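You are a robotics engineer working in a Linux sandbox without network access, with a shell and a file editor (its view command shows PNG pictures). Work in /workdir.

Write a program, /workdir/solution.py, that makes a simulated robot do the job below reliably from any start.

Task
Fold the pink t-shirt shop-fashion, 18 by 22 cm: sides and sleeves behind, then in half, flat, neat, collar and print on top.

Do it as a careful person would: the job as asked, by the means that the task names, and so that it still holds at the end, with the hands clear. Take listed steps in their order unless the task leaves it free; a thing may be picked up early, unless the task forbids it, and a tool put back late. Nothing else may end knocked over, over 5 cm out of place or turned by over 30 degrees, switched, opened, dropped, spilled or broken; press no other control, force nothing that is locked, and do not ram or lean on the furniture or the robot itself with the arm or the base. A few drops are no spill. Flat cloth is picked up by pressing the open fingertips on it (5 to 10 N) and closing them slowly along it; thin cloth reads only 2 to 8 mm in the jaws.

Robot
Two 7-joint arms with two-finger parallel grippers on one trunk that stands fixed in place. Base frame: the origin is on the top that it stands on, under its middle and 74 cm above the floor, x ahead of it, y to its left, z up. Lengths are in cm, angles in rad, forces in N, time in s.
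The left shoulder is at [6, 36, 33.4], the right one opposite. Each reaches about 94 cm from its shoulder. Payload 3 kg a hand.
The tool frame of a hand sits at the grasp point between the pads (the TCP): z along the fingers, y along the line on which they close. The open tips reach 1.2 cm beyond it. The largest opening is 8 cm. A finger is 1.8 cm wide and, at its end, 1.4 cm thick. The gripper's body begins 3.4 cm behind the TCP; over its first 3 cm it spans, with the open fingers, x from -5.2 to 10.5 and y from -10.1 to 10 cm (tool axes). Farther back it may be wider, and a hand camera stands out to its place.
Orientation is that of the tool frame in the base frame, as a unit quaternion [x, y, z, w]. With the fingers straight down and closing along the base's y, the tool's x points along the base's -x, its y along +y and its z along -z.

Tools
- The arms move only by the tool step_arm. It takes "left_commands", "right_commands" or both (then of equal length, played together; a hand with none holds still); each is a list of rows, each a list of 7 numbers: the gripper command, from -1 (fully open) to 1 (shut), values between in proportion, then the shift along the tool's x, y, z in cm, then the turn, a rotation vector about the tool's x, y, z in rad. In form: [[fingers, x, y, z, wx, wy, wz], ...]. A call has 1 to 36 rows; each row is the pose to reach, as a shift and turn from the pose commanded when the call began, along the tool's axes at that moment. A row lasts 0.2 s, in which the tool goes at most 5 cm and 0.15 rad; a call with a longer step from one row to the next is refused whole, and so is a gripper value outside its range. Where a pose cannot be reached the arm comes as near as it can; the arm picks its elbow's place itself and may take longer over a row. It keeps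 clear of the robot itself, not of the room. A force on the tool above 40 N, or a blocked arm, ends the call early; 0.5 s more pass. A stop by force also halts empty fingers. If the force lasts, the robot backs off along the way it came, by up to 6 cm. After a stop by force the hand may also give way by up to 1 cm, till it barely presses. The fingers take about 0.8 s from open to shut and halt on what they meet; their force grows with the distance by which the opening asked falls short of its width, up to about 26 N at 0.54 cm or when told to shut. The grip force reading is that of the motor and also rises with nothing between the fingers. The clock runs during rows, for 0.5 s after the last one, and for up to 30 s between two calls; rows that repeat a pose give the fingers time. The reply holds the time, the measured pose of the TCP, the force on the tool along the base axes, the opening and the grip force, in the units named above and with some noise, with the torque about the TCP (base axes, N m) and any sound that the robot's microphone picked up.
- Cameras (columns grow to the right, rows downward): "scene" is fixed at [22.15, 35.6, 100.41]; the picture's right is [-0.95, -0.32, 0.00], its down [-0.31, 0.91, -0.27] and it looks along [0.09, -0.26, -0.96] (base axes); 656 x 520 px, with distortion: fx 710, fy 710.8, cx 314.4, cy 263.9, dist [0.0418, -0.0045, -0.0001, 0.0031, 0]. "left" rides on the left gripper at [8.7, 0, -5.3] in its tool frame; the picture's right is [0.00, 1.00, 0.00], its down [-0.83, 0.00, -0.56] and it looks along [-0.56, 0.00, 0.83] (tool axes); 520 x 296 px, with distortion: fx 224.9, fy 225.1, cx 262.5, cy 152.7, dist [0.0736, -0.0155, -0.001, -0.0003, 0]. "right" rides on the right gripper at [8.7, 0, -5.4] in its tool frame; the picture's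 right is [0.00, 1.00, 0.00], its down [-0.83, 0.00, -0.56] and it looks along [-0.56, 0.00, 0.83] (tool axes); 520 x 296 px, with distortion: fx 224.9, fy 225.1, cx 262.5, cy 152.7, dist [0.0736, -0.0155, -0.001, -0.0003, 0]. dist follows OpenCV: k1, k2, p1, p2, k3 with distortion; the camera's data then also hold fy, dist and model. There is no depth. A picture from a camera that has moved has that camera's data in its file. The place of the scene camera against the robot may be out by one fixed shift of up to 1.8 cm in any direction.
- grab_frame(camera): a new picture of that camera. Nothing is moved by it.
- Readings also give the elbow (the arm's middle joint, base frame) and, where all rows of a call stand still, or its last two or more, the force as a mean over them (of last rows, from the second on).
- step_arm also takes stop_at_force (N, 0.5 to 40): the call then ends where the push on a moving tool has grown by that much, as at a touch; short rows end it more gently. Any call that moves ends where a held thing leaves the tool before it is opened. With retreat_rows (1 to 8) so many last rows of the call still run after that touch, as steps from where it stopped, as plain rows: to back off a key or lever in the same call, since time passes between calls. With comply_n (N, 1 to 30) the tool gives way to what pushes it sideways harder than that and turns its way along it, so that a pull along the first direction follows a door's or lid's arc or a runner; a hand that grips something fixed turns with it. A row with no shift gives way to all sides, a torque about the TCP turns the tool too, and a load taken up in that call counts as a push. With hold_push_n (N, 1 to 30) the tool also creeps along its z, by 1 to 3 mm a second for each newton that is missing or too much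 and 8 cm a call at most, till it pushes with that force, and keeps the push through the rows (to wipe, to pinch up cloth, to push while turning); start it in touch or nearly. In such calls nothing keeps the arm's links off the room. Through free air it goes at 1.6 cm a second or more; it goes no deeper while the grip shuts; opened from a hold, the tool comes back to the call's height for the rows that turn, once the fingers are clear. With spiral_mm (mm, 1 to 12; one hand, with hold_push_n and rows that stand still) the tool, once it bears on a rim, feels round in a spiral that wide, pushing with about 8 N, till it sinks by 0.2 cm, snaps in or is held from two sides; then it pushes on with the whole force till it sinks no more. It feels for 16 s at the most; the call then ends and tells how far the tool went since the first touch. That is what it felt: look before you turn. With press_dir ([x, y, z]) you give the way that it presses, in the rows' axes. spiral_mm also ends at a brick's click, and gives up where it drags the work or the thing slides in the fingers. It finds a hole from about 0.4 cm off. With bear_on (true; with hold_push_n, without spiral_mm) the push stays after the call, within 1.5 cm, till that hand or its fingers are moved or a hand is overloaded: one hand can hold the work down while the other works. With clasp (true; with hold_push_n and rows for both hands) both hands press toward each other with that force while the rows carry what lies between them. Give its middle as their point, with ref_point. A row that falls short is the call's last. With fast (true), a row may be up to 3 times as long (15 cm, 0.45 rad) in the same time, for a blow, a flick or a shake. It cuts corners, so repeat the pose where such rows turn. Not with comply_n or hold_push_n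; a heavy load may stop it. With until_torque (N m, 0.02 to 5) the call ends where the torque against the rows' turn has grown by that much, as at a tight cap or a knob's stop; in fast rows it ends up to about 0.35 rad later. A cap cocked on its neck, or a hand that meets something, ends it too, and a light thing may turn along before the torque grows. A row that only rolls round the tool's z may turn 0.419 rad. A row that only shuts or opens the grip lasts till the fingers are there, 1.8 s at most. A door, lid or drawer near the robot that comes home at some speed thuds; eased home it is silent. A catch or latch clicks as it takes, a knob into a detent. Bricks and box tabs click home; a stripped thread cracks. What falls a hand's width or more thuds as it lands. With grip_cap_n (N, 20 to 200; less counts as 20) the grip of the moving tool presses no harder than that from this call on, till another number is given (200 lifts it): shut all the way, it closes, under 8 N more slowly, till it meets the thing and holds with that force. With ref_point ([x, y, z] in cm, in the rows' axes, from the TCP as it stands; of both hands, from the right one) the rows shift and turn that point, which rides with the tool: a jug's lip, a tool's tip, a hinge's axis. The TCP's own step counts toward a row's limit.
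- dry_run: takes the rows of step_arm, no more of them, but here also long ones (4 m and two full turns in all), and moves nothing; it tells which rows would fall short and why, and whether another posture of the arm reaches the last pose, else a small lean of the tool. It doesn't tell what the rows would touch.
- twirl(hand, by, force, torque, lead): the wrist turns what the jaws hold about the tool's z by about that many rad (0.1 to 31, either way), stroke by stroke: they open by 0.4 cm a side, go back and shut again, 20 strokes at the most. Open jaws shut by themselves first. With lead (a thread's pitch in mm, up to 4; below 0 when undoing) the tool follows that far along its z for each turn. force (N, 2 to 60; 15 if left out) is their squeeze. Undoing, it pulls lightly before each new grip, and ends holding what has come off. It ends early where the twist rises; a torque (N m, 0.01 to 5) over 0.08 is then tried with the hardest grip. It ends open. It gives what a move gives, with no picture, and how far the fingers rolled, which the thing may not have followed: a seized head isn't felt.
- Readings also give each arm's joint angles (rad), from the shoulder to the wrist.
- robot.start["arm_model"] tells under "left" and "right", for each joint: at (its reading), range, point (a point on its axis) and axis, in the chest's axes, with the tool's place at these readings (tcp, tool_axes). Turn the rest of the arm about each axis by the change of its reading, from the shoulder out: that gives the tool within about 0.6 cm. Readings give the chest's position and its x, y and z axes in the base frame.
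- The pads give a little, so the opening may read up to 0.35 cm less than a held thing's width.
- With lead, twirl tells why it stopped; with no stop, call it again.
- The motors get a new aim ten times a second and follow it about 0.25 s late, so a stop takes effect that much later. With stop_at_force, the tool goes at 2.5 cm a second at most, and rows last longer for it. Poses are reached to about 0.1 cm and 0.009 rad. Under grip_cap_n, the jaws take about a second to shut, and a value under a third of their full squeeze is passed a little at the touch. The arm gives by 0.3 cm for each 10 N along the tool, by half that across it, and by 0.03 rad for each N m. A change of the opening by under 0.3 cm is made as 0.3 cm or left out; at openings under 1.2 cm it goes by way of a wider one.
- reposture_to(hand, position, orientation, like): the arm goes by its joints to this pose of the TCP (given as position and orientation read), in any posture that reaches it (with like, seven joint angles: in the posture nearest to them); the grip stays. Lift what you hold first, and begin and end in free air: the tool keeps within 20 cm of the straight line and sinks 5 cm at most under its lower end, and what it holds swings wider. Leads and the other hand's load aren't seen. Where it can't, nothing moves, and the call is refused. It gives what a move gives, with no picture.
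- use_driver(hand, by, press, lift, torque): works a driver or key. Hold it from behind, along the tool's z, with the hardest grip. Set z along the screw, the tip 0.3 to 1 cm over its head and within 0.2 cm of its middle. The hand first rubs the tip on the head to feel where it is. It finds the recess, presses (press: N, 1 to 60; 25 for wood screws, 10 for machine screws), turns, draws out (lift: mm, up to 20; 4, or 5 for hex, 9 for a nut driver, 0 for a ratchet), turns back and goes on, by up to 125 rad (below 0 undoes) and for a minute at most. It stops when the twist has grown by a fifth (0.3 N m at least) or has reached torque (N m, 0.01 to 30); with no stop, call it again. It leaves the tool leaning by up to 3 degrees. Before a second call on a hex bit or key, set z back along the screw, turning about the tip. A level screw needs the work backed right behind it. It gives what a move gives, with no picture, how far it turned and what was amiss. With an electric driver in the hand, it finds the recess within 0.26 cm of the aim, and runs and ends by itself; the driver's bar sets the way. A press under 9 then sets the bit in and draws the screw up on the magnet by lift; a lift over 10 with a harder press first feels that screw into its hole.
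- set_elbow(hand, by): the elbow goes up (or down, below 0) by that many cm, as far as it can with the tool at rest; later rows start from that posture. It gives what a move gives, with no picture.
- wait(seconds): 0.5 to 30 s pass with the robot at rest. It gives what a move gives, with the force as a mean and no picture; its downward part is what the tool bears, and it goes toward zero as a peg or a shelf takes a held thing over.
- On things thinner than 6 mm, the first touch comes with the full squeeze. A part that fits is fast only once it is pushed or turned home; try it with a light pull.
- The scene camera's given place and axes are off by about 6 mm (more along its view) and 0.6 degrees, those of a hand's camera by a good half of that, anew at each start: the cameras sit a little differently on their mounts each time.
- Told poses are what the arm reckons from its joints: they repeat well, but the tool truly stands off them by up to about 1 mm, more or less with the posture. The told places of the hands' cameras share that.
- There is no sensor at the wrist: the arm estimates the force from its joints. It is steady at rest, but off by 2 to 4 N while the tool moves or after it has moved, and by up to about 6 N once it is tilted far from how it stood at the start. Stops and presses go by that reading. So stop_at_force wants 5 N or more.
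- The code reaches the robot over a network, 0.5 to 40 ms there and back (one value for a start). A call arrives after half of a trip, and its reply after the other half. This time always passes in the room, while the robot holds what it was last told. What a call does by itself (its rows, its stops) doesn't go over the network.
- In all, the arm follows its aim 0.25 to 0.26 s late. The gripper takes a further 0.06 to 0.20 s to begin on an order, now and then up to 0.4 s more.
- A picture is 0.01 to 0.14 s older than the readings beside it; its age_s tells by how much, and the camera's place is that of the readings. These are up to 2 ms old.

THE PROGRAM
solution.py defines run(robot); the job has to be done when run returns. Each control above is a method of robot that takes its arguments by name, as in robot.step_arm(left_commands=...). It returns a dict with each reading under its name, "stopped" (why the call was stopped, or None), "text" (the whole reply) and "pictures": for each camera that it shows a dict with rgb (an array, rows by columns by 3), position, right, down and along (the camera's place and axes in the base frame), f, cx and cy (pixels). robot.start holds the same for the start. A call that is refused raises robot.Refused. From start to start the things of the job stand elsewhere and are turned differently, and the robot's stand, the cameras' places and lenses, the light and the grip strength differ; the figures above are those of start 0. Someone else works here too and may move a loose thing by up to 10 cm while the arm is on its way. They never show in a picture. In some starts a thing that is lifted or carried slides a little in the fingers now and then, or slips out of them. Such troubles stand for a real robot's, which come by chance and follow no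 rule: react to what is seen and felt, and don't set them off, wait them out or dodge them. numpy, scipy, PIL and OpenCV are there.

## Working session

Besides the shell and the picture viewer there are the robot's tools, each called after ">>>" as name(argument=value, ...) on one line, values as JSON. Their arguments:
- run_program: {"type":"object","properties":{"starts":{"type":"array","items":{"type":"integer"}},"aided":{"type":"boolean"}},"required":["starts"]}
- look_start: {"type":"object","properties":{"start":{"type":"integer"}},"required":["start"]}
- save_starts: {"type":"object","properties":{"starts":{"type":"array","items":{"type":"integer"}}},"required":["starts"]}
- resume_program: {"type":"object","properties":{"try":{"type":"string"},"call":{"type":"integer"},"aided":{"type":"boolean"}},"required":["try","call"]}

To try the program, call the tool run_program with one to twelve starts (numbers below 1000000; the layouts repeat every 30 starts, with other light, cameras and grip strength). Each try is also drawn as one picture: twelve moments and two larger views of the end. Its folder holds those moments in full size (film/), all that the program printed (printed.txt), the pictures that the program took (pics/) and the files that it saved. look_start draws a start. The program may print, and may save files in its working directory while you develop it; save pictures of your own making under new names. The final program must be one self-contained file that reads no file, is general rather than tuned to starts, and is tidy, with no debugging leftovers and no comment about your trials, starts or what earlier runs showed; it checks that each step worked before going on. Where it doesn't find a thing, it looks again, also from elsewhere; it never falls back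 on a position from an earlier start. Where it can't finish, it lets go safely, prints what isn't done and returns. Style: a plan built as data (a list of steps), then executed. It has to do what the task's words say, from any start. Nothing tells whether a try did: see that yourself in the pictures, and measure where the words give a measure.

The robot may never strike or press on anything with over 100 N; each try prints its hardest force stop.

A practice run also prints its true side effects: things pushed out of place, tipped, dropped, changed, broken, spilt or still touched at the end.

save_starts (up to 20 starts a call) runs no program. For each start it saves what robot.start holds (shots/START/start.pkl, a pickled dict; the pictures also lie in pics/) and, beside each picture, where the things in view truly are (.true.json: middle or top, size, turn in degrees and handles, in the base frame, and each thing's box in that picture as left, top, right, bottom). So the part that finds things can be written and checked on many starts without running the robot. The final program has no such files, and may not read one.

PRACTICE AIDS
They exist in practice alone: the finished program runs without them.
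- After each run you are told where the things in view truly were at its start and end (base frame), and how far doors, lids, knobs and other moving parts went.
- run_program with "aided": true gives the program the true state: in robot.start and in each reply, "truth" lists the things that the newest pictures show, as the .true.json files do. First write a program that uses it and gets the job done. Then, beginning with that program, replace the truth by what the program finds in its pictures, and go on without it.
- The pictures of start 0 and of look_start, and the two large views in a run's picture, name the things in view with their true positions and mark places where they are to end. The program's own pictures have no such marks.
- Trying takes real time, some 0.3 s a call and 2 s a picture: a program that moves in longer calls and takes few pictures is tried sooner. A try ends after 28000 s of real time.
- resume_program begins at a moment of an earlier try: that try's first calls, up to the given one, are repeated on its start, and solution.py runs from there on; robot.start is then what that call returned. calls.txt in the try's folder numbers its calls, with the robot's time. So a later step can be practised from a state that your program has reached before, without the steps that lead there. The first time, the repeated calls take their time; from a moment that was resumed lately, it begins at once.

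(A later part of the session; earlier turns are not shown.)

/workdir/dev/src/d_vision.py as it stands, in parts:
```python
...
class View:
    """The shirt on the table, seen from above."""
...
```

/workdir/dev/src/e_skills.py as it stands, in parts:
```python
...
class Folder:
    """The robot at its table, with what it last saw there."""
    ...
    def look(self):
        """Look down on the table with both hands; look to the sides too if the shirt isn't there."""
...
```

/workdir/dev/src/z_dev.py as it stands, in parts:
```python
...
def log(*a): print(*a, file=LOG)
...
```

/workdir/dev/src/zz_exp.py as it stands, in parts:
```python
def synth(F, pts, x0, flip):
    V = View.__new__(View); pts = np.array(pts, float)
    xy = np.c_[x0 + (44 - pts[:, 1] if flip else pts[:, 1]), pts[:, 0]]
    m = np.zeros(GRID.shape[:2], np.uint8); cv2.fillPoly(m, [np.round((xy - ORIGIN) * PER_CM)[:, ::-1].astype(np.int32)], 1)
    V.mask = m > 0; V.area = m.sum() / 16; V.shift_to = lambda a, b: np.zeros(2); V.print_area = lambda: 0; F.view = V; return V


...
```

```bash
cd /workdir; ls dev dev/src runs; wc -l dev/src/*; cat dev/mk.sh; cat dev/src/a_head.py dev/src/b_rig.py
```

```text
dev:
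e.py
fake.py
geo.py
kin.py
lib0.py
load.py
log.txt
mk.sh
mont.py
s2.py
s3.py
sheet.py
sheet0.png
sheet12.png
sheet18.png
sheet24.png
sheet6.png
sides.py
src
src_009
sv.py
t1.py
t2.py
t3.py
tf.py
tops.py
v.png
v2.png
vis0.py
zoom.py
zt.py

dev/src:
a_head.py
b_rig.py
c_shape.py
d_vision.py
e_skills.py
z_dev.py
zz_exp.py

runs:
002_start1
004_start0
005_start0
006_start0
007_start2
007_start3
007_start6
007_start9
008_start0
008_start1
008_start12
008_start14
008_start2
008_start27
008_start3
008_start4
008_start5
008_start6
008_start7
008_start8
009_start0
009_start1
009_start10
009_start11
009_start2
009_start3
009_start4
009_start5
009_start6
009_start7
009_start8
009_start9
   37 dev/src/a_head.py
  120 dev/src/b_rig.py
   85 dev/src/c_shape.py
  169 dev/src/d_vision.py
  290 dev/src/e_skills.py
   55 dev/src/z_dev.py
   29 dev/src/zz_exp.py
  785 total
cd /workdir/dev/src; cat [a-f]_*.py z_dev.py zz_exp.py > /workdir/solution.py
"""Spread out a crumpled pink t-shirt and fold it shop-fashion with two arms.

Lengths are in cm and angles in degrees unless a name says otherwise.
"""
from dataclasses import dataclass

import cv2
import numpy as np
from scipy.spatial import cKDTree
from scipy.spatial.transform import Rotation

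HANDS = ("left", "right")
SIDE = {"left": 1, "right": -1}
OTHER = {"left": "right", "right": "left"}
BASE = {"left": np.array([6.0, 36.0]), "right": np.array([6.0, -36.0])}
CAMERA_IN_TOOL = np.array([8.7, 0.0, -5.3])
CAMERA_LEAN = 34.2
OPEN, SHUT = 8.0, 0.0

FOLDED_WIDTH = 18.0


class Trouble(Exception):
    """A step did not work out; the shirt has to be looked at anew."""


def unit(v):
    return np.asarray(v, float) / (np.linalg.norm(v) + 1e-9)


def heading(v):
    return np.degrees(np.arctan2(v[1], v[0]))


def direction(degrees):
    return np.array([np.cos(np.radians(degrees)), np.sin(np.radians(degrees))])



# ---------------------------------------------------------------- moving the hands

def tool_axes(yaw, pitch, roll=0.0):
    """Fingers down and closing along y, turned by yaw, tipped to the left by roll and forward by pitch."""
    return Rotation.from_euler("ZXY", [yaw, roll, -pitch], degrees=True).as_matrix() @ np.diag([-1.0, 1.0, -1.0])


def aim(at=None, yaw=None, pitch=None, jaws=None, roll=0.0):
    """A hand's aim: x, y, z, yaw, pitch, roll and opening. What is left out stays as it is."""
    return np.array([*((None,) * 3 if at is None else at), yaw, pitch, None if pitch is None else roll, jaws], float)


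def camera_aim(at, yaw, tilt):
    """The aim that puts a hand's camera at a place, its view tilted up from straight down."""
    pitch = tilt - CAMERA_LEAN
    return aim(np.array(at) - tool_axes(yaw, pitch) @ CAMERA_IN_TOOL, yaw, pitch, OPEN)


class Rig:
    """The two arms, moved along straight legs between aims."""

    ROW_CM, ROW_DEG, CALL_ROWS = 4.5, 7.0, 36

    def __init__(self, robot):
        self.robot, self.reading = robot, robot.start
        self.jaws = {h: self.opening(h) if self.opening(h) > 1.2 else SHUT for h in HANDS}
        self.yaw = {h: 0.0 for h in HANDS}

    def at(self, hand):
        return np.array(self.reading[hand + "_position"], float)

    def axes(self, hand):
        return Rotation.from_quat(self.reading[hand + "_orientation"]).as_matrix()

    def opening(self, hand):
        return self.reading[hand + "_opening"]

    def holds(self, hand, least=0.03):
        return self.jaws[hand] == SHUT and self.opening(hand) > least

    def pose(self, hand):
        axes = self.axes(hand)
        yaw = self.yaw[hand] + (heading(axes[:, 1]) - 90 - self.yaw[hand] + 180) % 360 - 180
        pitch = heading((-axes[:2, 0] @ direction(yaw), axes[:2, 2] @ direction(yaw)))
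        return aim(self.at(hand), yaw, pitch, self.jaws[hand], np.degrees(np.arcsin(axes[2, 1])))

    def trace(self, legs):
        """Each hand's pose for every row. A leg may also give its speed (cm a row) or its rows."""
        paths = {h: [self.pose(h)] for h in HANDS if any(h in leg for leg in legs)}
        for leg in legs:
            ways = {h: np.nan_to_num(leg.get(h, aim()) - path[-1]) for h, path in paths.items()}
            rows = max(max(np.linalg.norm(way[:3]) / leg.get("speed", self.ROW_CM),
                           np.linalg.norm(way[3:6]) / self.ROW_DEG) for way in ways.values())
            if leg.get("ease"):
                shares = (1 - np.cos(np.linspace(0, np.pi, int(rows * np.pi / 2) + 2)[1:])) / 2
            else:
                shares = np.linspace(0, 1, max(int(np.ceil(rows)), leg.get("rows", 1)) + 1)[1:]
            for h, path in paths.items():
                path.extend(path[-1] + shares[:, None] * ways[h])
        return {h: path[1:] for h, path in paths.items()}

    def commands(self, hand, poses):
        at, axes = self.at(hand), self.axes(hand)
        return [[float(v) for v in (np.clip(1 - p[6] / 4, -1, 1), *axes.T @ (p[:3] - at),
                                    *Rotation.from_matrix(axes.T @ tool_axes(*p[3:6])).as_rotvec())]
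                for p in poses]

    def move(self, *legs, **options):
        """Play the legs; a stop that was not asked for is trouble."""
        paths = self.trace(legs)
        for first in range(0, max(map(len, paths.values())), self.CALL_ROWS):
            part = {h: path[first:first + self.CALL_ROWS] for h, path in paths.items()}
            rows = {h + "_commands": self.commands(h, poses) for h, poses in part.items()}
            try:
                self.reading = self.robot.step_arm(**rows, **options)
            except self.robot.Refused as why:
                raise Trouble(f"a move was refused: {why}")
            for h, poses in part.items():
                self.yaw[h], self.jaws[h] = poses[-1][3], round(poses[-1][6], 2)
            if self.reading["stopped"]:
                if "stop_at_force" in options:
                    return
                raise Trouble(str(self.reading["stopped"]))

    def reach(self, *legs):
        """Play the legs and make sure that the hands have arrived."""
        ends = {h: path[-1][:3] for h, path in self.trace(legs).items()}
        self.move(*legs)
        if any(np.linalg.norm(self.at(h) - end) > 1.0 for h, end in ends.items()):
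            raise Trouble("a hand fell short of its aim")

    def picture(self, hand):
        return {**self.robot.grab_frame(camera=hand)["pictures"][hand], "open": self.jaws[hand] == OPEN}


# Outermost points of a hand, its camera and its wrist, in the tool frame.
HAND_HULL = np.array([(x, side * y, z) for x, y in ((4, 10.1), (-4, 10.1), (-5.2, 5), (10.5, 4.5))
                      for side in (1, -1) for z in (-3.4, -9)])
WRIST_IN_TOOL = np.array([0.0, 0.0, -21.0])


def room_left(hand, at, yaw, pitch, wall):
    """The least room that a hand low over the table has to the wall and to the robot itself."""
    axes = tool_axes(yaw, pitch)
    hull, wrist = (HAND_HULL @ axes.T)[:, :2] + at[:2], (axes @ WRIST_IN_TOOL)[:2] + at[:2]
    to_bases = min(np.linalg.norm(hull - base, axis=1).min() for base in BASE.values())
    return min(wall - 1.0 - hull[:, 0].max(), wall - 8 - wrist[0], to_bases - 10.5,
               np.linalg.norm(hull, axis=1).min() - 9.5, np.linalg.norm(wrist - BASE[hand]) - 26,
               76 - np.linalg.norm(wrist - BASE[hand]))


def stance(hand, at, yaw, wall):
    """The yaw and pitch nearest to the given yaw and upright that leave the hand room."""
    def cost(choice):
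        cramped = max(-room_left(hand, at, *choice, wall), 0)
        return abs(choice[0] - yaw) / 30 + abs(choice[1]) / 25 + 3 * cramped

    return min(((yaw + turn, pitch) for turn in range(-90, 91, 10) for pitch in (15, 0, -10, -20, -30)), key=cost)
```

```bash
cd /workdir; cat dev/src/c_shape.py dev/src/d_vision.py
```

```text
# ---------------------------------------------------------------- the shirt's outline

# The flat shirt: u runs across it from the middle, v down from the top of the collar.
MARKS = {"nape": (0.0, 1.6), "collar": (2.8, 1.3), "neck": (5.4, 0.0), "seam": (14.8, 4.7), "arm": (18.5, 6.8),
         "tip": (24.7, 10.3), "cuff": (19.5, 18.9), "pit": (16.1, 17.6), "waist": (16.1, 24.0),
         "corner": (16.1, 44.0), "hem": (0.0, 44.0)}
LENGTH = MARKS["hem"][1]


def mark(name, side=1):
    return np.array(MARKS[name]) * (side, 1)


def marks(names, side):
    return [mark(name, side) for name in names.split()]


def evenly(line, step=1.0):
    """Points at even steps along a line, and the normals to its right."""
    line = np.array(line, float)
    run = np.r_[0, np.cumsum(np.linalg.norm(np.diff(line, axis=0), axis=1))]
    points = np.stack([np.interp(np.arange(0, run[-1], step), run, line[:, k]) for k in (0, 1)], 1)
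    along = np.gradient(points, axis=0)
    return points, along[:, ::-1] * (1, -1) / np.linalg.norm(along, axis=1, keepdims=True).clip(1e-9)


def stretch_of(names, other_names, side=1):
    """A stretch of the outline, counter-clockwise: down one side to the hem's middle or up to the nape, and on."""
    line = marks(names, side) + marks(other_names, -side)
    first, second = line[0] - (0, 22), line[1] - (0, 22)
    return line if first[0] * second[1] > first[1] * second[0] else line[::-1]


WHOLE = stretch_of("nape collar neck seam tip cuff pit corner", "corner pit cuff tip seam neck collar nape")
HEM_END = stretch_of("waist corner", "corner waist")
YOKES = [stretch_of("cuff tip seam neck collar nape", "collar neck seam arm", side) for side in (1, -1)]


def rigid(a, b, weights):
    """The turn and shift that bring points a nearest to points b."""
    mean_a, mean_b = weights @ a / weights.sum(), weights @ b / weights.sum()
    cov = (weights[:, None] * (a - mean_a)).T @ (b - mean_b)
    cos, sin = direction(heading((np.trace(cov), cov[0, 1] - cov[1, 0])))
    turn = np.array([[cos, -sin], [sin, cos]])
    return turn, mean_b - turn @ mean_a


class Fit:
    """A stretch of the shirt's outline, laid on the rim that is seen where it fits best."""

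    def __init__(self, stretch, rim, normals):
        self.own, self.own_normals = evenly(stretch)
        self.rim, self.normals = rim, normals
        self.tree = cKDTree(np.c_[rim, 1.5 * normals])
        starts = []
        for first in range(0, len(rim), 2):
            seen = rim[(first + 2 * np.arange(len(self.own))) % len(rim)]
            turn, shift = rigid(self.own, seen, np.ones(len(seen)))
            starts.append((np.linalg.norm(self.own @ turn.T + shift - seen, axis=1).mean(), first, turn, shift))
        tries = [self.settle(turn, shift) for _, _, turn, shift in sorted(starts)[:24]]
        self.error, self.turn, self.shift = min(tries, key=lambda t: t[0])

    def settle(self, turn, shift):
        for _ in range(12):
            gaps, nearest = self.tree.query(np.c_[self.own @ turn.T + shift, 1.5 * self.own_normals @ turn.T])
            turn, shift = rigid(self.own, self.rim[nearest], 1 / np.maximum(gaps, 0.8))
        return np.sqrt(np.mean(gaps ** 2)), turn, shift

    def place(self, point):
        """Where a point of the flat shirt would lie on the table."""
        return np.asarray(point, float) @ self.turn.T + self.shift

    def way(self, vector):
        return self.turn @ unit(vector)

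    def edge(self, point, outward):
        """The point of the rim that matches a point on the shirt's edge."""
        return self.rim[self.tree.query(np.r_[self.place(point), 1.5 * self.way(outward)])[1]]

    def corner(self, point, outward, within=5.0):
        """The point of the rim that juts out most near a corner of the shirt."""
        gaps = np.linalg.norm(self.rim - self.place(point), axis=1)
        return self.rim[np.argmax(self.rim @ self.way(outward) - 0.2 * gaps - 2 * np.maximum(gaps - within, 0))]


# ---------------------------------------------------------------- seeing

PER_CM = 4
ORIGIN = np.array([8.0, -66.0])
GRID = np.stack(np.meshgrid(np.arange(72 * PER_CM), np.arange(136 * PER_CM), indexing="ij"), -1) / PER_CM + ORIGIN


def lens(picture):
    matrix = [[picture["f"], 0, picture["cx"]], [0, picture.get("fy", picture["f"]), picture["cy"]], [0, 0, 1]]
    return np.array(matrix, float), np.array(picture.get("dist", np.zeros(5)), float)


def camera_axes(picture):
    return np.array([picture["right"], picture["down"], picture["along"]], float)


def pixels_of(picture, points):
    """Where points show in a picture; those far out of its view come out below zero."""
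    local = (points - picture["position"]) @ camera_axes(picture).T
    x, y = np.moveaxis(local[..., :2] / np.maximum(local[..., 2:], 1e-3), -1, 0)
    matrix, (k1, k2, p1, p2, k3) = lens(picture)
    r = np.minimum(x * x + y * y, 3)
    gain = 1 + k1 * r + k2 * r ** 2 + k3 * r ** 3
    bent = np.stack([x * gain + 2 * p1 * x * y + p2 * (r + 2 * x * x),
                     y * gain + 2 * p2 * x * y + p1 * (r + 2 * y * y)], -1)
    return np.where(r[..., None] < 3, bent * np.diag(matrix)[:2] + matrix[:2, 2], -9)


def rays_of(picture, pixels):
    flat = cv2.undistortPoints(np.asarray(pixels, float).reshape(-1, 1, 2), *lens(picture))[:, 0]
    rays = np.c_[flat, np.ones(len(flat))] @ camera_axes(picture)
    return rays / np.linalg.norm(rays, axis=1, keepdims=True)


def tint(rgb):
    """Redness and yellowness, which shade and brightness leave much as they are."""
    logs = np.log(cv2.GaussianBlur(rgb.astype(np.float32), (0, 0), 1.0) + 4)
    return logs[..., :2] - logs[..., 1:]


def from_above(picture, height):
    """A hand camera's picture laid on the table's grid, and the cells that it shows clear of the fingers."""
    pixels = pixels_of(picture, np.dstack([GRID, np.full(GRID.shape[:2], height)])).astype(np.float32)
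    column, row = pixels[..., 0], pixels[..., 1]
    rows, columns = picture["rgb"].shape[:2]
    between_fingers = (np.abs(column - picture["cx"]) < 58) & (row < rows - 3) & picture.get("open", True)
    shown = (column > 2) & (column < columns - 3) & (row > 5) & ((row < picture["cy"] + 48) | between_fingers)
    return cv2.remap(picture["rgb"], column, row, cv2.INTER_CUBIC), shown


def largest_patch(mask):
    """The largest patch of a mask, tidied and with its holes filled."""
    mask = cv2.morphologyEx(mask.astype(np.uint8), cv2.MORPH_OPEN, np.ones((3, 3), np.uint8))
    mask = cv2.morphologyEx(mask, cv2.MORPH_CLOSE, np.ones((3, 3), np.uint8))
    contours = cv2.findContours(mask, cv2.RETR_EXTERNAL, cv2.CHAIN_APPROX_NONE)[0]
    patch = np.zeros_like(mask)
    if contours:
        cv2.drawContours(patch, [max(contours, key=cv2.contourArea)], -1, 1, -1)
    return patch > 0


def is_pink(tints):
    """Pink, by tints that are measured against the table's."""
    red, yellow = tints[..., 0], tints[..., 1]
    return (red > 0.06) & (yellow < -0.07) & (red - yellow > 0.19)


def table_tint(picture):
    rgb, shown = from_above(picture, 0.0)
    tints = tint(rgb)[shown & (np.abs(GRID - (36, 0)) < (20, 44)).all(-1) & (rgb.min(-1) > 30)]
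    return np.median(tints[tints[:, 1] > np.median(tints[:, 1]) - 0.02], axis=0)


def wall_in(picture, table):
    """The x at which the table's colour ends, straight ahead of the camera."""
    rgb, shown = from_above(picture, 0.0)
    tints = tint(rgb) - table
    ahead = shown & (np.abs(GRID[..., 1] - picture["position"][1]) < 10)
    grey = (tints[..., 1] < -0.1) & (tints[..., 0] < 0.03) & ahead
    ended = grey.sum(1) >= 0.5 * ahead.sum(1)
    xs = GRID[:, 0, 0]
    return xs[np.argmax((ended & (xs > 50)) | (xs == xs[-1]))] - 1.0


class View:
    """The shirt on the table, seen from above."""

    def __init__(self, pictures, tables):
        total, weights = 0, 1e-6
        for hand, picture in pictures.items():
            rgb, shown = from_above(picture, 0.5)
            weight = shown * np.exp(-np.sum((GRID - picture["position"][:2]) ** 2, -1) / 30 ** 2)
            total, weights = total + weight[..., None] * (tint(rgb) - tables[hand]), weights + weight
        self.tints, self.shown = total / weights[..., None], weights > 1e-5
        self.mask = largest_patch(is_pink(self.tints))
        self.area = self.mask.sum() / PER_CM ** 2
        self.depth = cv2.distanceTransform(self.mask.astype(np.uint8), cv2.DIST_L2, 5) / PER_CM

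    @property
    def middle(self):
        return GRID[self.mask].mean(0)

    def print_area(self):
        """How much shows of the print's dark red and teal."""
        inside = self.depth > 1.0
        red, yellow = (self.tints[inside] - np.median(self.tints[inside], axis=0)).T
        return np.sum((np.abs(red) > 0.15) & (yellow < 0.1)) / PER_CM ** 2

    def reach(self, start, way, half_width):
        """How far the cloth reaches from a place, over a band of lines along one way."""
        cells = GRID[self.mask] - start
        ahead, aside = cells @ way, cells @ direction(heading(way) + 90)
        lines = [ahead[np.abs(aside - u) < 0.3] for u in np.arange(-half_width, half_width + 0.1, 0.5)]
        ends = [line.max() for line in lines if len(line)]
        if not ends:
            raise Trouble("the shirt does not lie where it was seen")
        return np.percentile(ends, 70)

    def shift_to(self, later, point):
        """How far the cloth round a point lies off in a later view, or None if it is not there."""
        row, column = np.round((point - ORIGIN) * PER_CM).astype(int)
        half, reach = 6 * PER_CM, 3 * PER_CM

        def window(mask, size):
            return cv2.getRectSubPix(mask.astype(np.float32), (2 * size + 1,) * 2, (float(column), float(row)))

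        shown = window(later.shown, half)
        misfit = cv2.matchTemplate(window(self.mask, half + reach), window(later.mask, half), cv2.TM_SQDIFF,
                                   mask=shown) / max(shown.sum(), 1)
        shifts = (reach - np.moveaxis(np.indices(misfit.shape), 0, -1)) / PER_CM
        best = np.unravel_index(np.argmin(misfit + 0.01 * np.linalg.norm(shifts, axis=-1)), misfit.shape)
        return shifts[best] if misfit[best] < 0.15 and np.abs(shifts[best]).max() < 2.8 else None

    def fit(self, *stretches):
        contour = max(cv2.findContours(self.mask.astype(np.uint8), cv2.RETR_EXTERNAL, cv2.CHAIN_APPROX_NONE)[0], key=len)
        ring = contour[::-1, 0, ::-1] / PER_CM + ORIGIN
        ring = sum(np.roll(ring, k, 0) for k in range(-2, 3)) / 5
        if cv2.contourArea(ring.astype(np.float32), oriented=True) < 0:
            ring = ring[::-1]
        rim, normals = evenly(ring, 0.5)
        return min((Fit(stretch, rim, normals) for stretch in stretches), key=lambda fit: fit.error)


def low_corners(picture, table):
    """Rays to the corners at the lower end of the hanging shirt, in a picture from the side."""
    tints = tint(picture["rgb"]) - table
    patch = largest_patch(is_pink(tints) | (tints[..., 0] > 0.15) & (tints[..., 1] < 0.02))
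    if patch.sum() < 300:
        return np.zeros((0, 3))
    ring = max(cv2.findContours(patch.astype(np.uint8), cv2.RETR_EXTERNAL, cv2.CHAIN_APPROX_NONE)[0], key=len)
    rays = rays_of(picture, ring)
    before, after = np.roll(rays, 10, 0), np.roll(rays, -10, 0)
    jut = rays - (before + after) / 2
    outside = pixels_of(picture, picture["position"] + rays + 0.02 * jut / np.linalg.norm(jut, axis=1)[:, None])
    column, row = np.clip(np.nan_to_num(outside).round().astype(int), 0, np.array(patch.shape[::-1]) - 1).T
    sharp = np.linalg.norm(jut, axis=1) / np.linalg.norm(after - before, axis=1).clip(0.02)
    sharp = np.where(~patch[row, column] & (jut[:, 2] < 0), sharp, 0)
    peak = (sharp > 0.15) & (sharp == np.max([np.roll(sharp, k) for k in range(-10, 11)], axis=0))
    corners = rays[peak & (rays[:, 2] < rays[:, 2].min() + 0.15)]
    return corners if len(corners) else rays[[np.argmin(rays[:, 2])]]


def crossing(origins, rays):
    """The point nearest to two rays, and the gap between them."""
    runs = np.linalg.lstsq(np.stack([rays[0], -rays[1]], 1), origins[1] - origins[0], rcond=None)[0]
    a, b = (origin + run * ray for origin, run, ray in zip(origins, runs, rays))
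    return (a + b) / 2, np.linalg.norm(a - b)
```

```bash
cd /workdir; cat dev/src/e_skills.py
```

```text
# ---------------------------------------------------------------- handling the shirt

PINCH_JAWS = 3.8
HANG_X = 40.0
P = dict(inset=1.8, plough=3.5, shoulder=12.0)


@dataclass
class Grip:
    """A pinch: the inner finger is set on the cloth and stays there, the outer one sweeps up to it."""
    point: np.ndarray
    outward: np.ndarray
    yaw: float = 0.0
    pitch: float = 0.0

    @classmethod
    def at_edge(cls, edge, outward, inset):
        return cls(edge - (inset + PINCH_JAWS / 2) * outward, outward)

    @property
    def middle(self):
        return self.point + PINCH_JAWS / 2 * self.outward


def shared_out(grips):
    """Two grips by the hand that takes each."""
    return dict(zip(HANDS, sorted(grips, key=lambda grip: -heading(grip.point))))


class Folder:
    """The robot at its table, with what it last saw there."""

    def __init__(self, robot):
        self.rig = Rig(robot)
        self.tables, self.wall, self.view = {}, None, None

    # ---- looking

    def look(self):
        """Look down on the table with both hands; look to the sides too if the shirt isn't there."""
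        rig = self.rig
        for y in (0, 18, -18):
            rig.move({h: aim((None, None, max(rig.at(h)[2], 22))) for h in HANDS},
                     {h: camera_aim((35, y + 14.5 * SIDE[h], 57), 0, 11) for h in HANDS})
            pictures = {h: rig.picture(h) for h in HANDS}
            if self.wall is None:
                self.tables = {h: table_tint(pictures[h]) for h in HANDS}
                self.wall = min(wall_in(pictures[h], self.tables[h]) for h in HANDS)
            self.view = View(pictures, self.tables)
            if self.view.area > 120:
                return
        raise Trouble("the shirt is not to be seen")

    def close_view(self, hand):
        return View({hand: self.rig.picture(hand)}, self.tables)

    # ---- taking hold and letting go

    def settle_stance(self, hand, grip, yaw):
        """Close the grip along its outward line, with the yaw nearest to the given one that has room."""
        square = yaw + (heading(grip.outward) - yaw) % 180 - 90
        grip.yaw, grip.pitch = stance(hand, grip.middle, square, self.wall)
        closing = direction(grip.yaw + 90)
        middle, grip.outward = grip.middle, closing * np.sign(closing @ grip.outward + 1e-6)
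        grip.point = middle - PINCH_JAWS / 2 * grip.outward

    def pinch(self, grips, height=3.0):
        """Pinch the cloth up from the table, after a close look at each place."""
        rig = self.rig
        hover = {h: aim(np.r_[g.middle, height - 2] - 12 * tool_axes(g.yaw, g.pitch)[:, 2], g.yaw, g.pitch, OPEN)
                 for h, g in grips.items()}
        rig.reach({h: a + (0, 0, 10, 0, 0, 0, 0) for h, a in hover.items()}, hover)
        for h, grip in grips.items():
            shift = self.view.shift_to(self.close_view(h), grip.middle)
            if shift is None:
                raise Trouble("the shirt does not lie where it was seen")
            grip.point = grip.point + shift
        rig.reach({h: aim((*g.middle, height), jaws=PINCH_JAWS) for h, g in grips.items()})
        rig.move({h: aim((*g.middle, 0.3)) for h, g in grips.items()}, stop_at_force=6)
        rig.move({h: aim() for h in grips} | {"rows": 2},
                 {h: aim((*g.point + 0.7 * g.outward, None), jaws=1.4) for h, g in grips.items()} | {"rows": 4},
                 {h: aim((*g.point, None), jaws=SHUT) for h, g in grips.items()},
                 {h: aim() for h in grips}, hold_push_n=7)
        self.check_hold(*grips)

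    def check_hold(self, *hands):
        for hand in hands:
            if not self.rig.holds(hand):
                raise Trouble(f"the {hand} hand has no cloth")

    def release(self, hands=HANDS, wipe=(0, 0)):
        """Open, wipe the edge that was held out flat, and rise."""
        rig = self.rig
        ends = {h: rig.at(h) + (*wipe, 0) for h in hands}
        rig.move({h: aim(jaws=3.0) for h in hands},
                 {h: aim(ends[h]) for h in hands} | {"speed": 1.2},
                 {h: aim(ends[h] + (0, 0, 4)) for h in hands} | {"speed": 2},
                 {h: aim(ends[h] + (0, 0, 12)) for h in hands})

    def let_go(self):
        """Put down whatever is held, in the middle of the table, and raise the hands."""
        rig = self.rig
        holders = [h for h in HANDS if rig.holds(h) and rig.at(h)[2] > 20]
        idle = [h for h in HANDS if h not in holders]
        if idle:
            rig.move({h: aim(jaws=OPEN) for h in idle},
                     {h: aim((None, None, max(rig.at(h)[2], 30))) for h in idle},
                     {h: aim((38, 34 * SIDE[h], 40), 0, 0) for h in idle})
        if holders:
            rig.move({h: aim((46, 14 * SIDE[h] * (len(holders) - 1), 42), 0, 0) for h in holders},
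                     {h: aim((32, None, 8)) for h in holders})
            self.release(holders)

    # ---- untangling

    def lift_heap(self):
        """Pinch the shirt wherever it is easy to reach; returns the hand that has it."""
        rig, middle = self.rig, self.view.middle
        hand = "left" if middle[1] > 0 else "right"
        other = OTHER[hand]
        rig.move({other: aim((40, 32 * SIDE[other], 34), 90 * SIDE[hand], 40),
                  hand: camera_aim((max(middle[0], 30), middle[1], 42), 0, 0)})
        self.view = self.close_view(hand)
        if self.view.area < 120:
            raise Trouble("the shirt does not lie where it was seen")
        inner = GRID[self.view.depth > min(5.0, 0.7 * self.view.depth.max())]
        point = inner[np.argmin(np.linalg.norm(inner - (44, 10 * SIDE[hand]), axis=1))]
        bearing = heading(point - BASE[hand])
        grip = Grip.at_edge(point, direction(bearing + 90), 0)
        self.settle_stance(hand, grip, bearing)
        self.pinch({hand: grip}, height=7.5)
        rig.move({hand: aim((None, None, 14))}, {hand: aim((HANG_X, 14 * SIDE[hand], 38), -30 * SIDE[hand], 10)},
                 {hand: self.hanging_aim(hand, 67), "ease": True})
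        self.check_hold(hand)
        return hand

    @staticmethod
    def hanging_aim(hand, height):
        return aim((HANG_X, 0, height), -60 * SIDE[hand], 45)

    def lowest_corner(self, hand):
        """The lowest corner of the shirt that the other hand holds up, from two pictures."""
        rig, plumb, side = self.rig, self.rig.at(OTHER[hand]), SIDE[hand]
        origins, rays = [], []
        for dx, z in ((6, 34), (-6, 26)):
            rig.move({hand: camera_aim((plumb[0] + dx, plumb[1] + 29 * side, z), -90 * side, 90)})
            picture = rig.picture(hand)
            origins.append(np.array(picture["position"]))
            rays.append(low_corners(picture, self.tables[hand]))
        crossings = [crossing(origins, (a, b)) for a in rays[0] for b in rays[1]]
        corners = [(p[2] + 2 * gap, p) for p, gap in crossings
                   if gap < 1.2 and np.linalg.norm((p - plumb)[:2]) < 15 and 12 < p[2] < plumb[2] - 18]
        return min(corners, key=lambda c: c[0])[1] if corners else None

    def catch_lowest_corner(self, hand, single):
        """Take the hanging shirt's lowest corner; the holder turns it if it is not found or missed."""
        rig, holder, side = self.rig, OTHER[hand], SIDE[hand]
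        for turn, thickest in ((45, 0.3), (-90, 0.3), (65, 0.45), (-45, 0.45), (0, 1.0)):
            corner = self.lowest_corner(hand)
            self.check_hold(holder)
            if corner is not None and corner[2] < 22 and rig.at(holder)[2] < 72:
                rig.move({holder: aim((None, None, 75)), "ease": True})
                continue
            if corner is not None and corner[2] > 18:
                grip = corner + (0, -0.4 * side, 1.8)
                away = aim(grip + (0, 9 * side, 0), -90 * side, 88, 6.5)
                rig.move({hand: away}, {hand: aim(grip), "speed": 3}, {hand: aim(jaws=SHUT)}, {hand: aim()})
                if rig.holds(hand, 0.1) and not (single and rig.holds(hand, thickest)):
                    return
                rig.move({hand: aim(jaws=OPEN)}, {hand: away})
            rig.move({holder: aim(yaw=rig.yaw[holder] + turn * side), "ease": True})
        raise Trouble("the hanging shirt's corner could not be caught")

    def hand_over(self, hand):
        """The other hand lets go, and this one holds the shirt up."""
        rig, other, side = self.rig, OTHER[hand], SIDE[hand]
        rig.move({hand: aim((HANG_X, 13 * side, 54), -80 * side, 55),
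                  other: aim((HANG_X, -13 * side, 60), 80 * side, 20)})
        self.check_hold(hand)
        rig.move({other: aim(jaws=OPEN)},
                 {other: aim((42, -27 * side, 60), 90 * side, 35), hand: aim((HANG_X, 8 * side, 68), -60 * side, 45)},
                 {other: aim((46, -24 * side, 40), 90 * side, 55), hand: self.hanging_aim(hand, 75), "ease": True})
        self.check_hold(hand)

    def spread(self):
        """Pass the shirt from corner to corner till two far ones are held, then lay it out."""
        rig = self.rig
        hand = OTHER[self.lift_heap()]
        for catches in range(1, 5):
            self.catch_lowest_corner(hand, single=catches > 1)
            span = np.linalg.norm(rig.at("left") - rig.at("right"))
            if catches == 4 or catches > 1 and span > 42:
                break
            self.hand_over(hand)
            hand = OTHER[hand]
        far = min(self.wall - 7, 60)

        def both(x, z, yaw, pitch):
            return {h: aim((x, SIDE[h] * (span + 3.5) / 2, z), -SIDE[h] * yaw, pitch) for h in HANDS}

        rig.move(both(far - 13, 44, 50, 30), both(far - 13, 39, 20, 20) | {"rows": 5})
        self.check_hold(*HANDS)
        rig.move(both(far, 39, 15, 20), both(far - 4, 31, 15, 15), both(far - 32, 2.8, 40, -28))
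        self.release()

    # ---- laying flat

    def lay_by_shoulders(self, fit):
        places = [(P['shoulder'] * side, (P['shoulder'] - 5.4) / 2) for side in (1, -1)]
        grips = [Grip.at_edge(fit.edge(p, (np.sign(p[0]), -2)), fit.way((0, -1)), P['inset']) for p in places]
        self.lay_face_down(grips, places[0][1] + P['inset'] + PINCH_JAWS / 2)

    def lay_by_hem(self, fit):
        grips = [Grip.at_edge(fit.edge((14.0 * side, LENGTH), (0, 1)), fit.way((0, 1)), P['inset']) for side in (1, -1)]
        self.lay_face_down(grips, P['inset'] + PINCH_JAWS / 2)

    def lay_face_down(self, grips, stub):
        """Lift the shirt by one end, a stub short of it, and draw it down on its face, straight ahead."""
        rig, grips = self.rig, shared_out(grips)
        line = grips["left"].point - grips["right"].point
        beyond = grips["left"].outward @ direction(heading(line) - 90) < 0
        travel = -1 if beyond != (self.view.print_area() > 5) else 1
        middle = np.clip(self.wall - 31, 37.5, 40)
        first = np.clip(middle - travel * (LENGTH / 2 + 2), 14, self.wall - 4.5)
        last = min(middle + travel * (LENGTH / 2 - stub), self.wall - 8.5)
        top = LENGTH - stub + 4.5
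        for hand, grip in grips.items():
            self.settle_stance(hand, grip, heading(line) - 90 - 90 * SIDE[hand])
        self.pinch(grips)
        half = np.linalg.norm(grips["left"].point - grips["right"].point) / 2 + 0.4

        def both(x, z, tip):
            return {h: aim((x, SIDE[h] * half, z), -90 * SIDE[h], 0, roll=SIDE[h] * tip) for h in HANDS}

        ready = both(first + 13 * travel, top + 2, 35 if travel < 0 else -20)
        rig.move({h: aim((None, None, 8)) for h in HANDS}, ready, ready | {"rows": 6})
        self.check_hold(*HANDS)
        rig.move(both(first, top, 50 if travel < 0 else -35), both(last, 3.0, 0 if travel < 0 else 20))
        self.check_hold(*HANDS)
        self.release(wipe=(np.clip(travel * P['plough'], 18 - last, self.wall - 9.5 - last), 0))

    # ---- folding

    def fold_side(self, fit, side, line):
        """Turn one side and its sleeve over onto the back; line is the fold's distance from the middle."""
        rig, outward = self.rig, fit.way((side, 0))
        tip = fit.corner(mark("tip", side), (side, -0.25)) + fit.way((0, 0.5))
        hem = fit.edge(mark("corner", side) - (0, 2.2), (side, 0))
        grips = shared_out([Grip.at_edge(tip, outward, P['inset'] + 0.6), Grip.at_edge(hem, outward, P['inset'])])
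        for hand, grip in grips.items():
            self.settle_stance(hand, grip, 0)
        self.pinch(grips)
        radius = {h: (g.point - fit.place((0, 0))) @ outward - line - 0.4 for h, g in grips.items()}
        legs = []
        for share in np.linspace(0, 1, 11)[1:]:
            cos, sin = direction(180 * share)
            legs.append({h: aim((*g.point - radius[h] * (1 - cos) * outward,
                                 1.8 + share * (0.8 + radius[h] / 12) + 0.8 * radius[h] * sin)) for h, g in grips.items()})
        rig.move(*legs)
        self.check_hold(*HANDS)
        self.release(wipe=-P['plough'] * outward)

    def fold_in_half(self, middle, down):
        """Take the strip by its shoulders and turn the collar's half over onto the hem's."""
        rig, across = self.rig, direction(heading(down) + 90)
        tops = [middle + u * across - self.view.reach(middle + u * across, -down, 1.0) * down for u in (7, -7)]
        grips = shared_out([Grip.at_edge(top, -down, 1.6) for top in tops])
        for hand, grip in grips.items():
            grip.yaw, grip.pitch = (heading(down) + 90) % 180 - 90 - 90 * SIDE[hand], 10
        stub = self.view.reach(middle, -down, 8) + (np.mean([g.point for g in grips.values()], axis=0) - middle) @ down
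        end = middle + (self.view.reach(middle, down, 6) - stub) * down
        drag = max(end[0] - (self.wall - 13), 0)
        self.pinch(grips)
        start = np.mean([g.point for g in grips.values()], axis=0)

        def both(centre, z):
            return {h: aim((*g.point - start + centre, z)) for h, g in grips.items()} | {"speed": 3}

        radius = ((end - start) @ down - drag) / 2
        legs = [both(start, 5 + 4.5 * np.sqrt(drag))] if drag else [both(start + 0.3 * radius * down, 0.7 * radius)]
        rig.move(*legs, both(start + radius * down, 16), both(start + 1.4 * radius * down, 15))
        self.check_hold(*HANDS)
        close = View({h: rig.picture(h) for h in HANDS}, self.tables)
        under = start + 1.4 * radius * down
        end = end + ((under - end) @ down + close.reach(under, down, 6) - stub) * down
        rig.move(both(end - 3 * down, 9), both(end, 4.2))
        self.check_hold(*HANDS)
        self.release(wipe=down * min(P['plough'], self.wall - 11 - end[0]))
```

```bash
cd /workdir; cat dev/src/z_dev.py dev/src/zz_exp.py dev/t2.py dev/fake.py; cat dev/src_009/zz_exp.py
```

```text
# ======== development hooks
import pickle, time, traceback
LOG = open('log.txt', 'a', buffering=1); T0 = time.time(); N = [0, 0]; TRUTH = [None]
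def log(*a): print(*a, file=LOG)
def r1(x): return np.round(np.array(x, float), 1).tolist()
_move = Rig.move
def move(self, *legs, **o):
    import sys
    f = sys._getframe(1); name = f.f_code.co_name if f.f_code.co_name != 'reach' else f.f_back.f_code.co_name
    try: _move(self, *legs, **o)
    finally:
        l = self.reading
        log(f"[{name}] t={l['time_s']} real={time.time()-T0:.0f} {str(l['stopped'])[:90] if l['stopped'] else ''} {'REACH' if 'out of reach' in l['text'] else ''}",
            *[f"| {h[0]} {r1(self.pose(h)[:6])} F{l[h+'_force']} o{l[h+'_opening']} g{l[h+'_grasp_force']}" for h in HANDS])
        if 'out of reach' in l['text']: log('   ', *[x[:260] for x in l['text'].split('\n') if 'out of reach' in x])
Rig.move = move
LASTPIC = {}
def picture(self, hand):
    import sys
    r = self.robot.grab_frame(camera=hand); p = {**r['pictures'][hand], 'open': self.jaws[hand] == OPEN}; LASTPIC[hand] = p
    t = ([t for t in r.get('truth', []) if 'shirt' in t['name']] + [None])[0]; TRUTH[0] = t or TRUTH[0]
    f = sys._getframe(1); f = f.f_back if f.f_code.co_name.startswith('<') else f
    pickle.dump({hand: p, 'truth': t}, open(f'snap_{N[0]:03d}_{f.f_code.co_name}.pkl', 'wb')); N[0] += 1
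    return p
Rig.picture = picture
def overlay(view, pics, fit=None, pts=()):
    acc, ws = 0, 1e-6
    for p in pics:
        rgb, shown = from_above(p, .5); w = (shown * np.exp(-np.sum((GRID - p['position'][:2]) ** 2, -1) / 12 ** 2) * 1e4 + shown * 1e-3)[..., None]
        acc = acc + w * rgb; ws = ws + w
    im = np.ascontiguousarray((acc / ws).astype(np.uint8))
    px = lambda p: tuple(np.round((np.array(p[:2]) - ORIGIN) * PER_CM).astype(int)[::-1].tolist())
    for x in range(10, 80, 10):
        for y in range(-60, 70, 10): cv2.circle(im, px((x, y)), 1, (0, 0, 255), -1)
    if fit:
        for p in fit.place(fit.own[::2]): im[tuple(np.clip(px(p)[::-1], 0, np.array(im.shape[:2]) - 1))] = (0, 255, 0)
    for p in pts: cv2.circle(im, px(p), 2, (0, 255, 255), 1)
    return np.ascontiguousarray(im[::-1, ::-1])
def note(F, name, fit=None):
    t = TRUTH[0]
    log('LOOK', name, 'area', round(F.view.area), 'print', round(F.view.print_area(), 1), 'wall', F.wall, fit and round(float(fit.error), 2),
        t and (t['own_corners'], t['neck'], t['lies_open'], t['top_z']))
    im = overlay(F.view, LASTPIC.values(), fit, t['own_corners'] + [t['neck']] if t else ())
    cv2.putText(im, f"{name} {fit.error if fit else 0:.2f} A{F.view.area:.0f} z{t and t['top_z']}", (130, 14), 0, .45, (255, 255, 255), 1)
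    cv2.imwrite(f'top_{N[1]:02d}_{name}.png', im[:, :, ::-1]); N[1] += 1
_lc = Folder.lowest_corner
def lowest_corner(self, hand):
    c = _lc(self, hand); log('corner', c is not None and r1(c), TRUTH[0] and TRUTH[0]['own_corners']); return c
Folder.lowest_corner = lowest_corner
_sh = View.shift_to
def shift_to(self, later, p):
    s = _sh(self, later, p); log('shift', r1(p), s); return s
View.shift_to = shift_to


def synth(F, pts, x0, flip):
    V = View.__new__(View); pts = np.array(pts, float)
    xy = np.c_[x0 + (44 - pts[:, 1] if flip else pts[:, 1]), pts[:, 0]]
    m = np.zeros(GRID.shape[:2], np.uint8); cv2.fillPoly(m, [np.round((xy - ORIGIN) * PER_CM)[:, ::-1].astype(np.int32)], 1)
    V.mask = m > 0; V.area = m.sum() / 16; V.shift_to = lambda a, b: np.zeros(2); V.print_area = lambda: 0; F.view = V; return V


def run(robot):
    global View
    F = Folder(robot); F.look(); F.check_hold = lambda *h: None; F.close_view = lambda h: None
    mv = F.rig.move
    F.rig.move = lambda *l, **o: None if 'hold_push_n' in o else mv(*l, **o)
    flip = robot.start['left_position'][1] > 50.5
    x0 = np.clip(F.wall - 31, 37.5, 40) - 22; log('CASE', F.wall, flip, x0); V0 = View
    home = lambda: F.rig.move({h: camera_aim((35, 14.5 * SIDE[h], 57), 0, 11) for h in HANDS})
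    def half():
        global View
        V = synth(F, [(9, 2), (5.4, 0), (0, 1.6), (-5.4, 0), (-9, 2), (-9, 44), (9, 44)], x0, flip)
        W = synth(F, [(9, 2), (-9, 2), (-9, 44), (9, 44)], x0 - (0 if flip else max(x0 + 40 - (F.wall - 13), 0)), flip); F.view = V
        View = lambda *a: W
        F.fold_in_half(np.array([x0 + 22, 0]), np.array([-1. if flip else 1., 0]))
    for name, job in (('sh', lambda: F.lay_by_shoulders(synth(F, WHOLE, x0, flip).fit(*YOKES))), ('hem', lambda: F.lay_by_hem(synth(F, WHOLE, x0, flip).fit(HEM_END))),
                      ('s1', lambda: F.fold_side(synth(F, WHOLE, x0, flip).fit(WHOLE), 1, 9)), ('s2', lambda: F.fold_side(synth(F, WHOLE, x0, flip).fit(WHOLE), -1, 9)), ('half', half)):
        log('JOB', name)
        try: job()
        except Trouble as e: log('TROUBLE', e); F.rig.move({h: aim((None, None, 20)) for h in HANDS})
        home()
exec(open('/workdir/dev/fake.py').read())
G={}; exec(open('/workdir/solution.py').read(),G)
pk=lambda f:{k:v for k,v in pickle.load(open(f,'rb')).items()}
for st in (0,1,2,7):
    R=Fake(st); d=f'../runs/009_start{st}/'; c={**pk(d+'snap_000_look.pkl'),**pk(d+'snap_001_look.pkl')}
    R.grab_frame=lambda camera:{'pictures':c}
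    print('start',st,R.start['left_position']); G['run'](R)
# kinematic dry run of solution.py with canned pictures: checks IK of every 3rd row
import sys,os,pickle,glob,numpy as np
os.chdir('/workdir/dev'); exec(open('kin.py').read())
class Fake:
    class Refused(Exception): pass
    def __init__(s,start=0,check=True):
        s.start=pickle.load(open(f'/workdir/shots/{start}/start.pkl','rb')); s.r={k:v for k,v in s.start.items() if k!='pictures'}; s.r['stopped']=None; s.r['text']=''
        s.q={h:np.array(s.r[h+'_joint angles']) for h in('left','right')}; s.check=check
    def step_arm(s,**k):
        r=dict(s.r)
        for h in('left','right'):
            if h+'_commands' not in k: continue
            rows=np.array(k[h+'_commands']); assert len(rows)<=36 and np.isfinite(rows).all()
            d=np.diff(np.vstack([np.zeros(7),rows]),axis=0); assert np.linalg.norm(d[:,1:4],axis=1).max()<5
            Rs=Rot.from_rotvec(np.vstack([np.zeros(3),rows[:,4:]])); assert (Rs[:-1].inv()*Rs[1:]).magnitude().max()<.15
            p0=np.array(r[h+'_position']); R0=Rot.from_quat(r[h+'_orientation']).as_matrix()
            for i,row in enumerate(rows):
                p=p0+R0@row[1:4]; R=R0@Rot.from_rotvec(row[4:]).as_matrix()
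                if s.check and (i%3==2 or i==len(rows)-1):
                    s.q[h],e=ik(h,p,R,s.q[h],.1)
                    if e>.5: print('  IK',round(r['time_s'],1),h,p.round(1),round(e,1),s.q[h].round(2))
            if 'stop_at_force' in k: p[2]=1.6
            r[h+'_position']=p.tolist(); r[h+'_orientation']=Rot.from_matrix(R).as_quat().tolist(); r[h+'_opening']=max((1-rows[-1,0])*4,.3)
        r['time_s']+=len(rows)*.2+.5; s.r=r; return r


def run(robot):
    F = Folder(robot); S = spread_shapes(); ONE = [s for s in S if s.name == 'one side folded']
    stage = 'spread'
    while F.rig.reading['time_s'] < 135:
        try:
            F.look()
            if stage == 'done':
                note(F, 'second'); break
            fit = F.view.best_fit(ONE if stage == 'second' else S); note(F, stage, fit)
            if stage == 'second':
                if fit.error > 2.2: break
                F.fold_second_side(fit); stage = 'done'
            elif fit.error < 2.0:
                F.lay_face_down(fit); stage = 'second'
            elif F.rig.reading['time_s'] < 75: F.spread()
            else: break
        except Trouble as e:
            log('TROUBLE', e)
            try: F.let_go()
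            except Trouble as e: log('TROUBLE2', e)
    print(stage, F.rig.reading['time_s'])
```

```bash
cd /workdir; sed -i 's/^def run(robot):\n    global View//' dev/src/zz_exp.py; python - <<'E'
s=open('dev/src/zz_exp.py').read()
s=s.replace("def synth(F, pts, x0, flip):\n    V = View.__new__(View)","V0 = View\ndef synth(F, pts, x0, flip):\n    V = V0.__new__(V0)")
s=s.replace("    global View\n    F = Folder(robot); F.look()","    global View\n    View = V0\n    F = Folder(robot); F.look()").replace("log('CASE', F.wall, flip, x0); V0 = View","log('CASE', F.wall, flip, x0)")
open('dev/src/zz_exp.py','w').write(s)
E
sh dev/mk.sh; python - <<'E'
import pickle
for s in range(40):
    st=pickle.load(open(f'/workdir/shots/{s}/start.pkl','rb')); print(s, st['left_position'][1]>50.5, end='; ')
E
```

```text
0 True; 1 False; 2 False; 3 False; 4 False; 5 True; 6 True; 7 True; 8 False; 9 False; 10 True; 11 True; 12 True; 13 True; 14 False; 15 True; 16 False; 17 True; 18 True; 19 False; 20 False; 21 False; 22 False; 23 True; 24 True; 25 False; 26 False; 27 False; 28 False; 29 False; 30 False; 31 True; 32 False; 33 True; 34 True; 35 True; 36 False; 37 False; 38 True; 39 True; 
```

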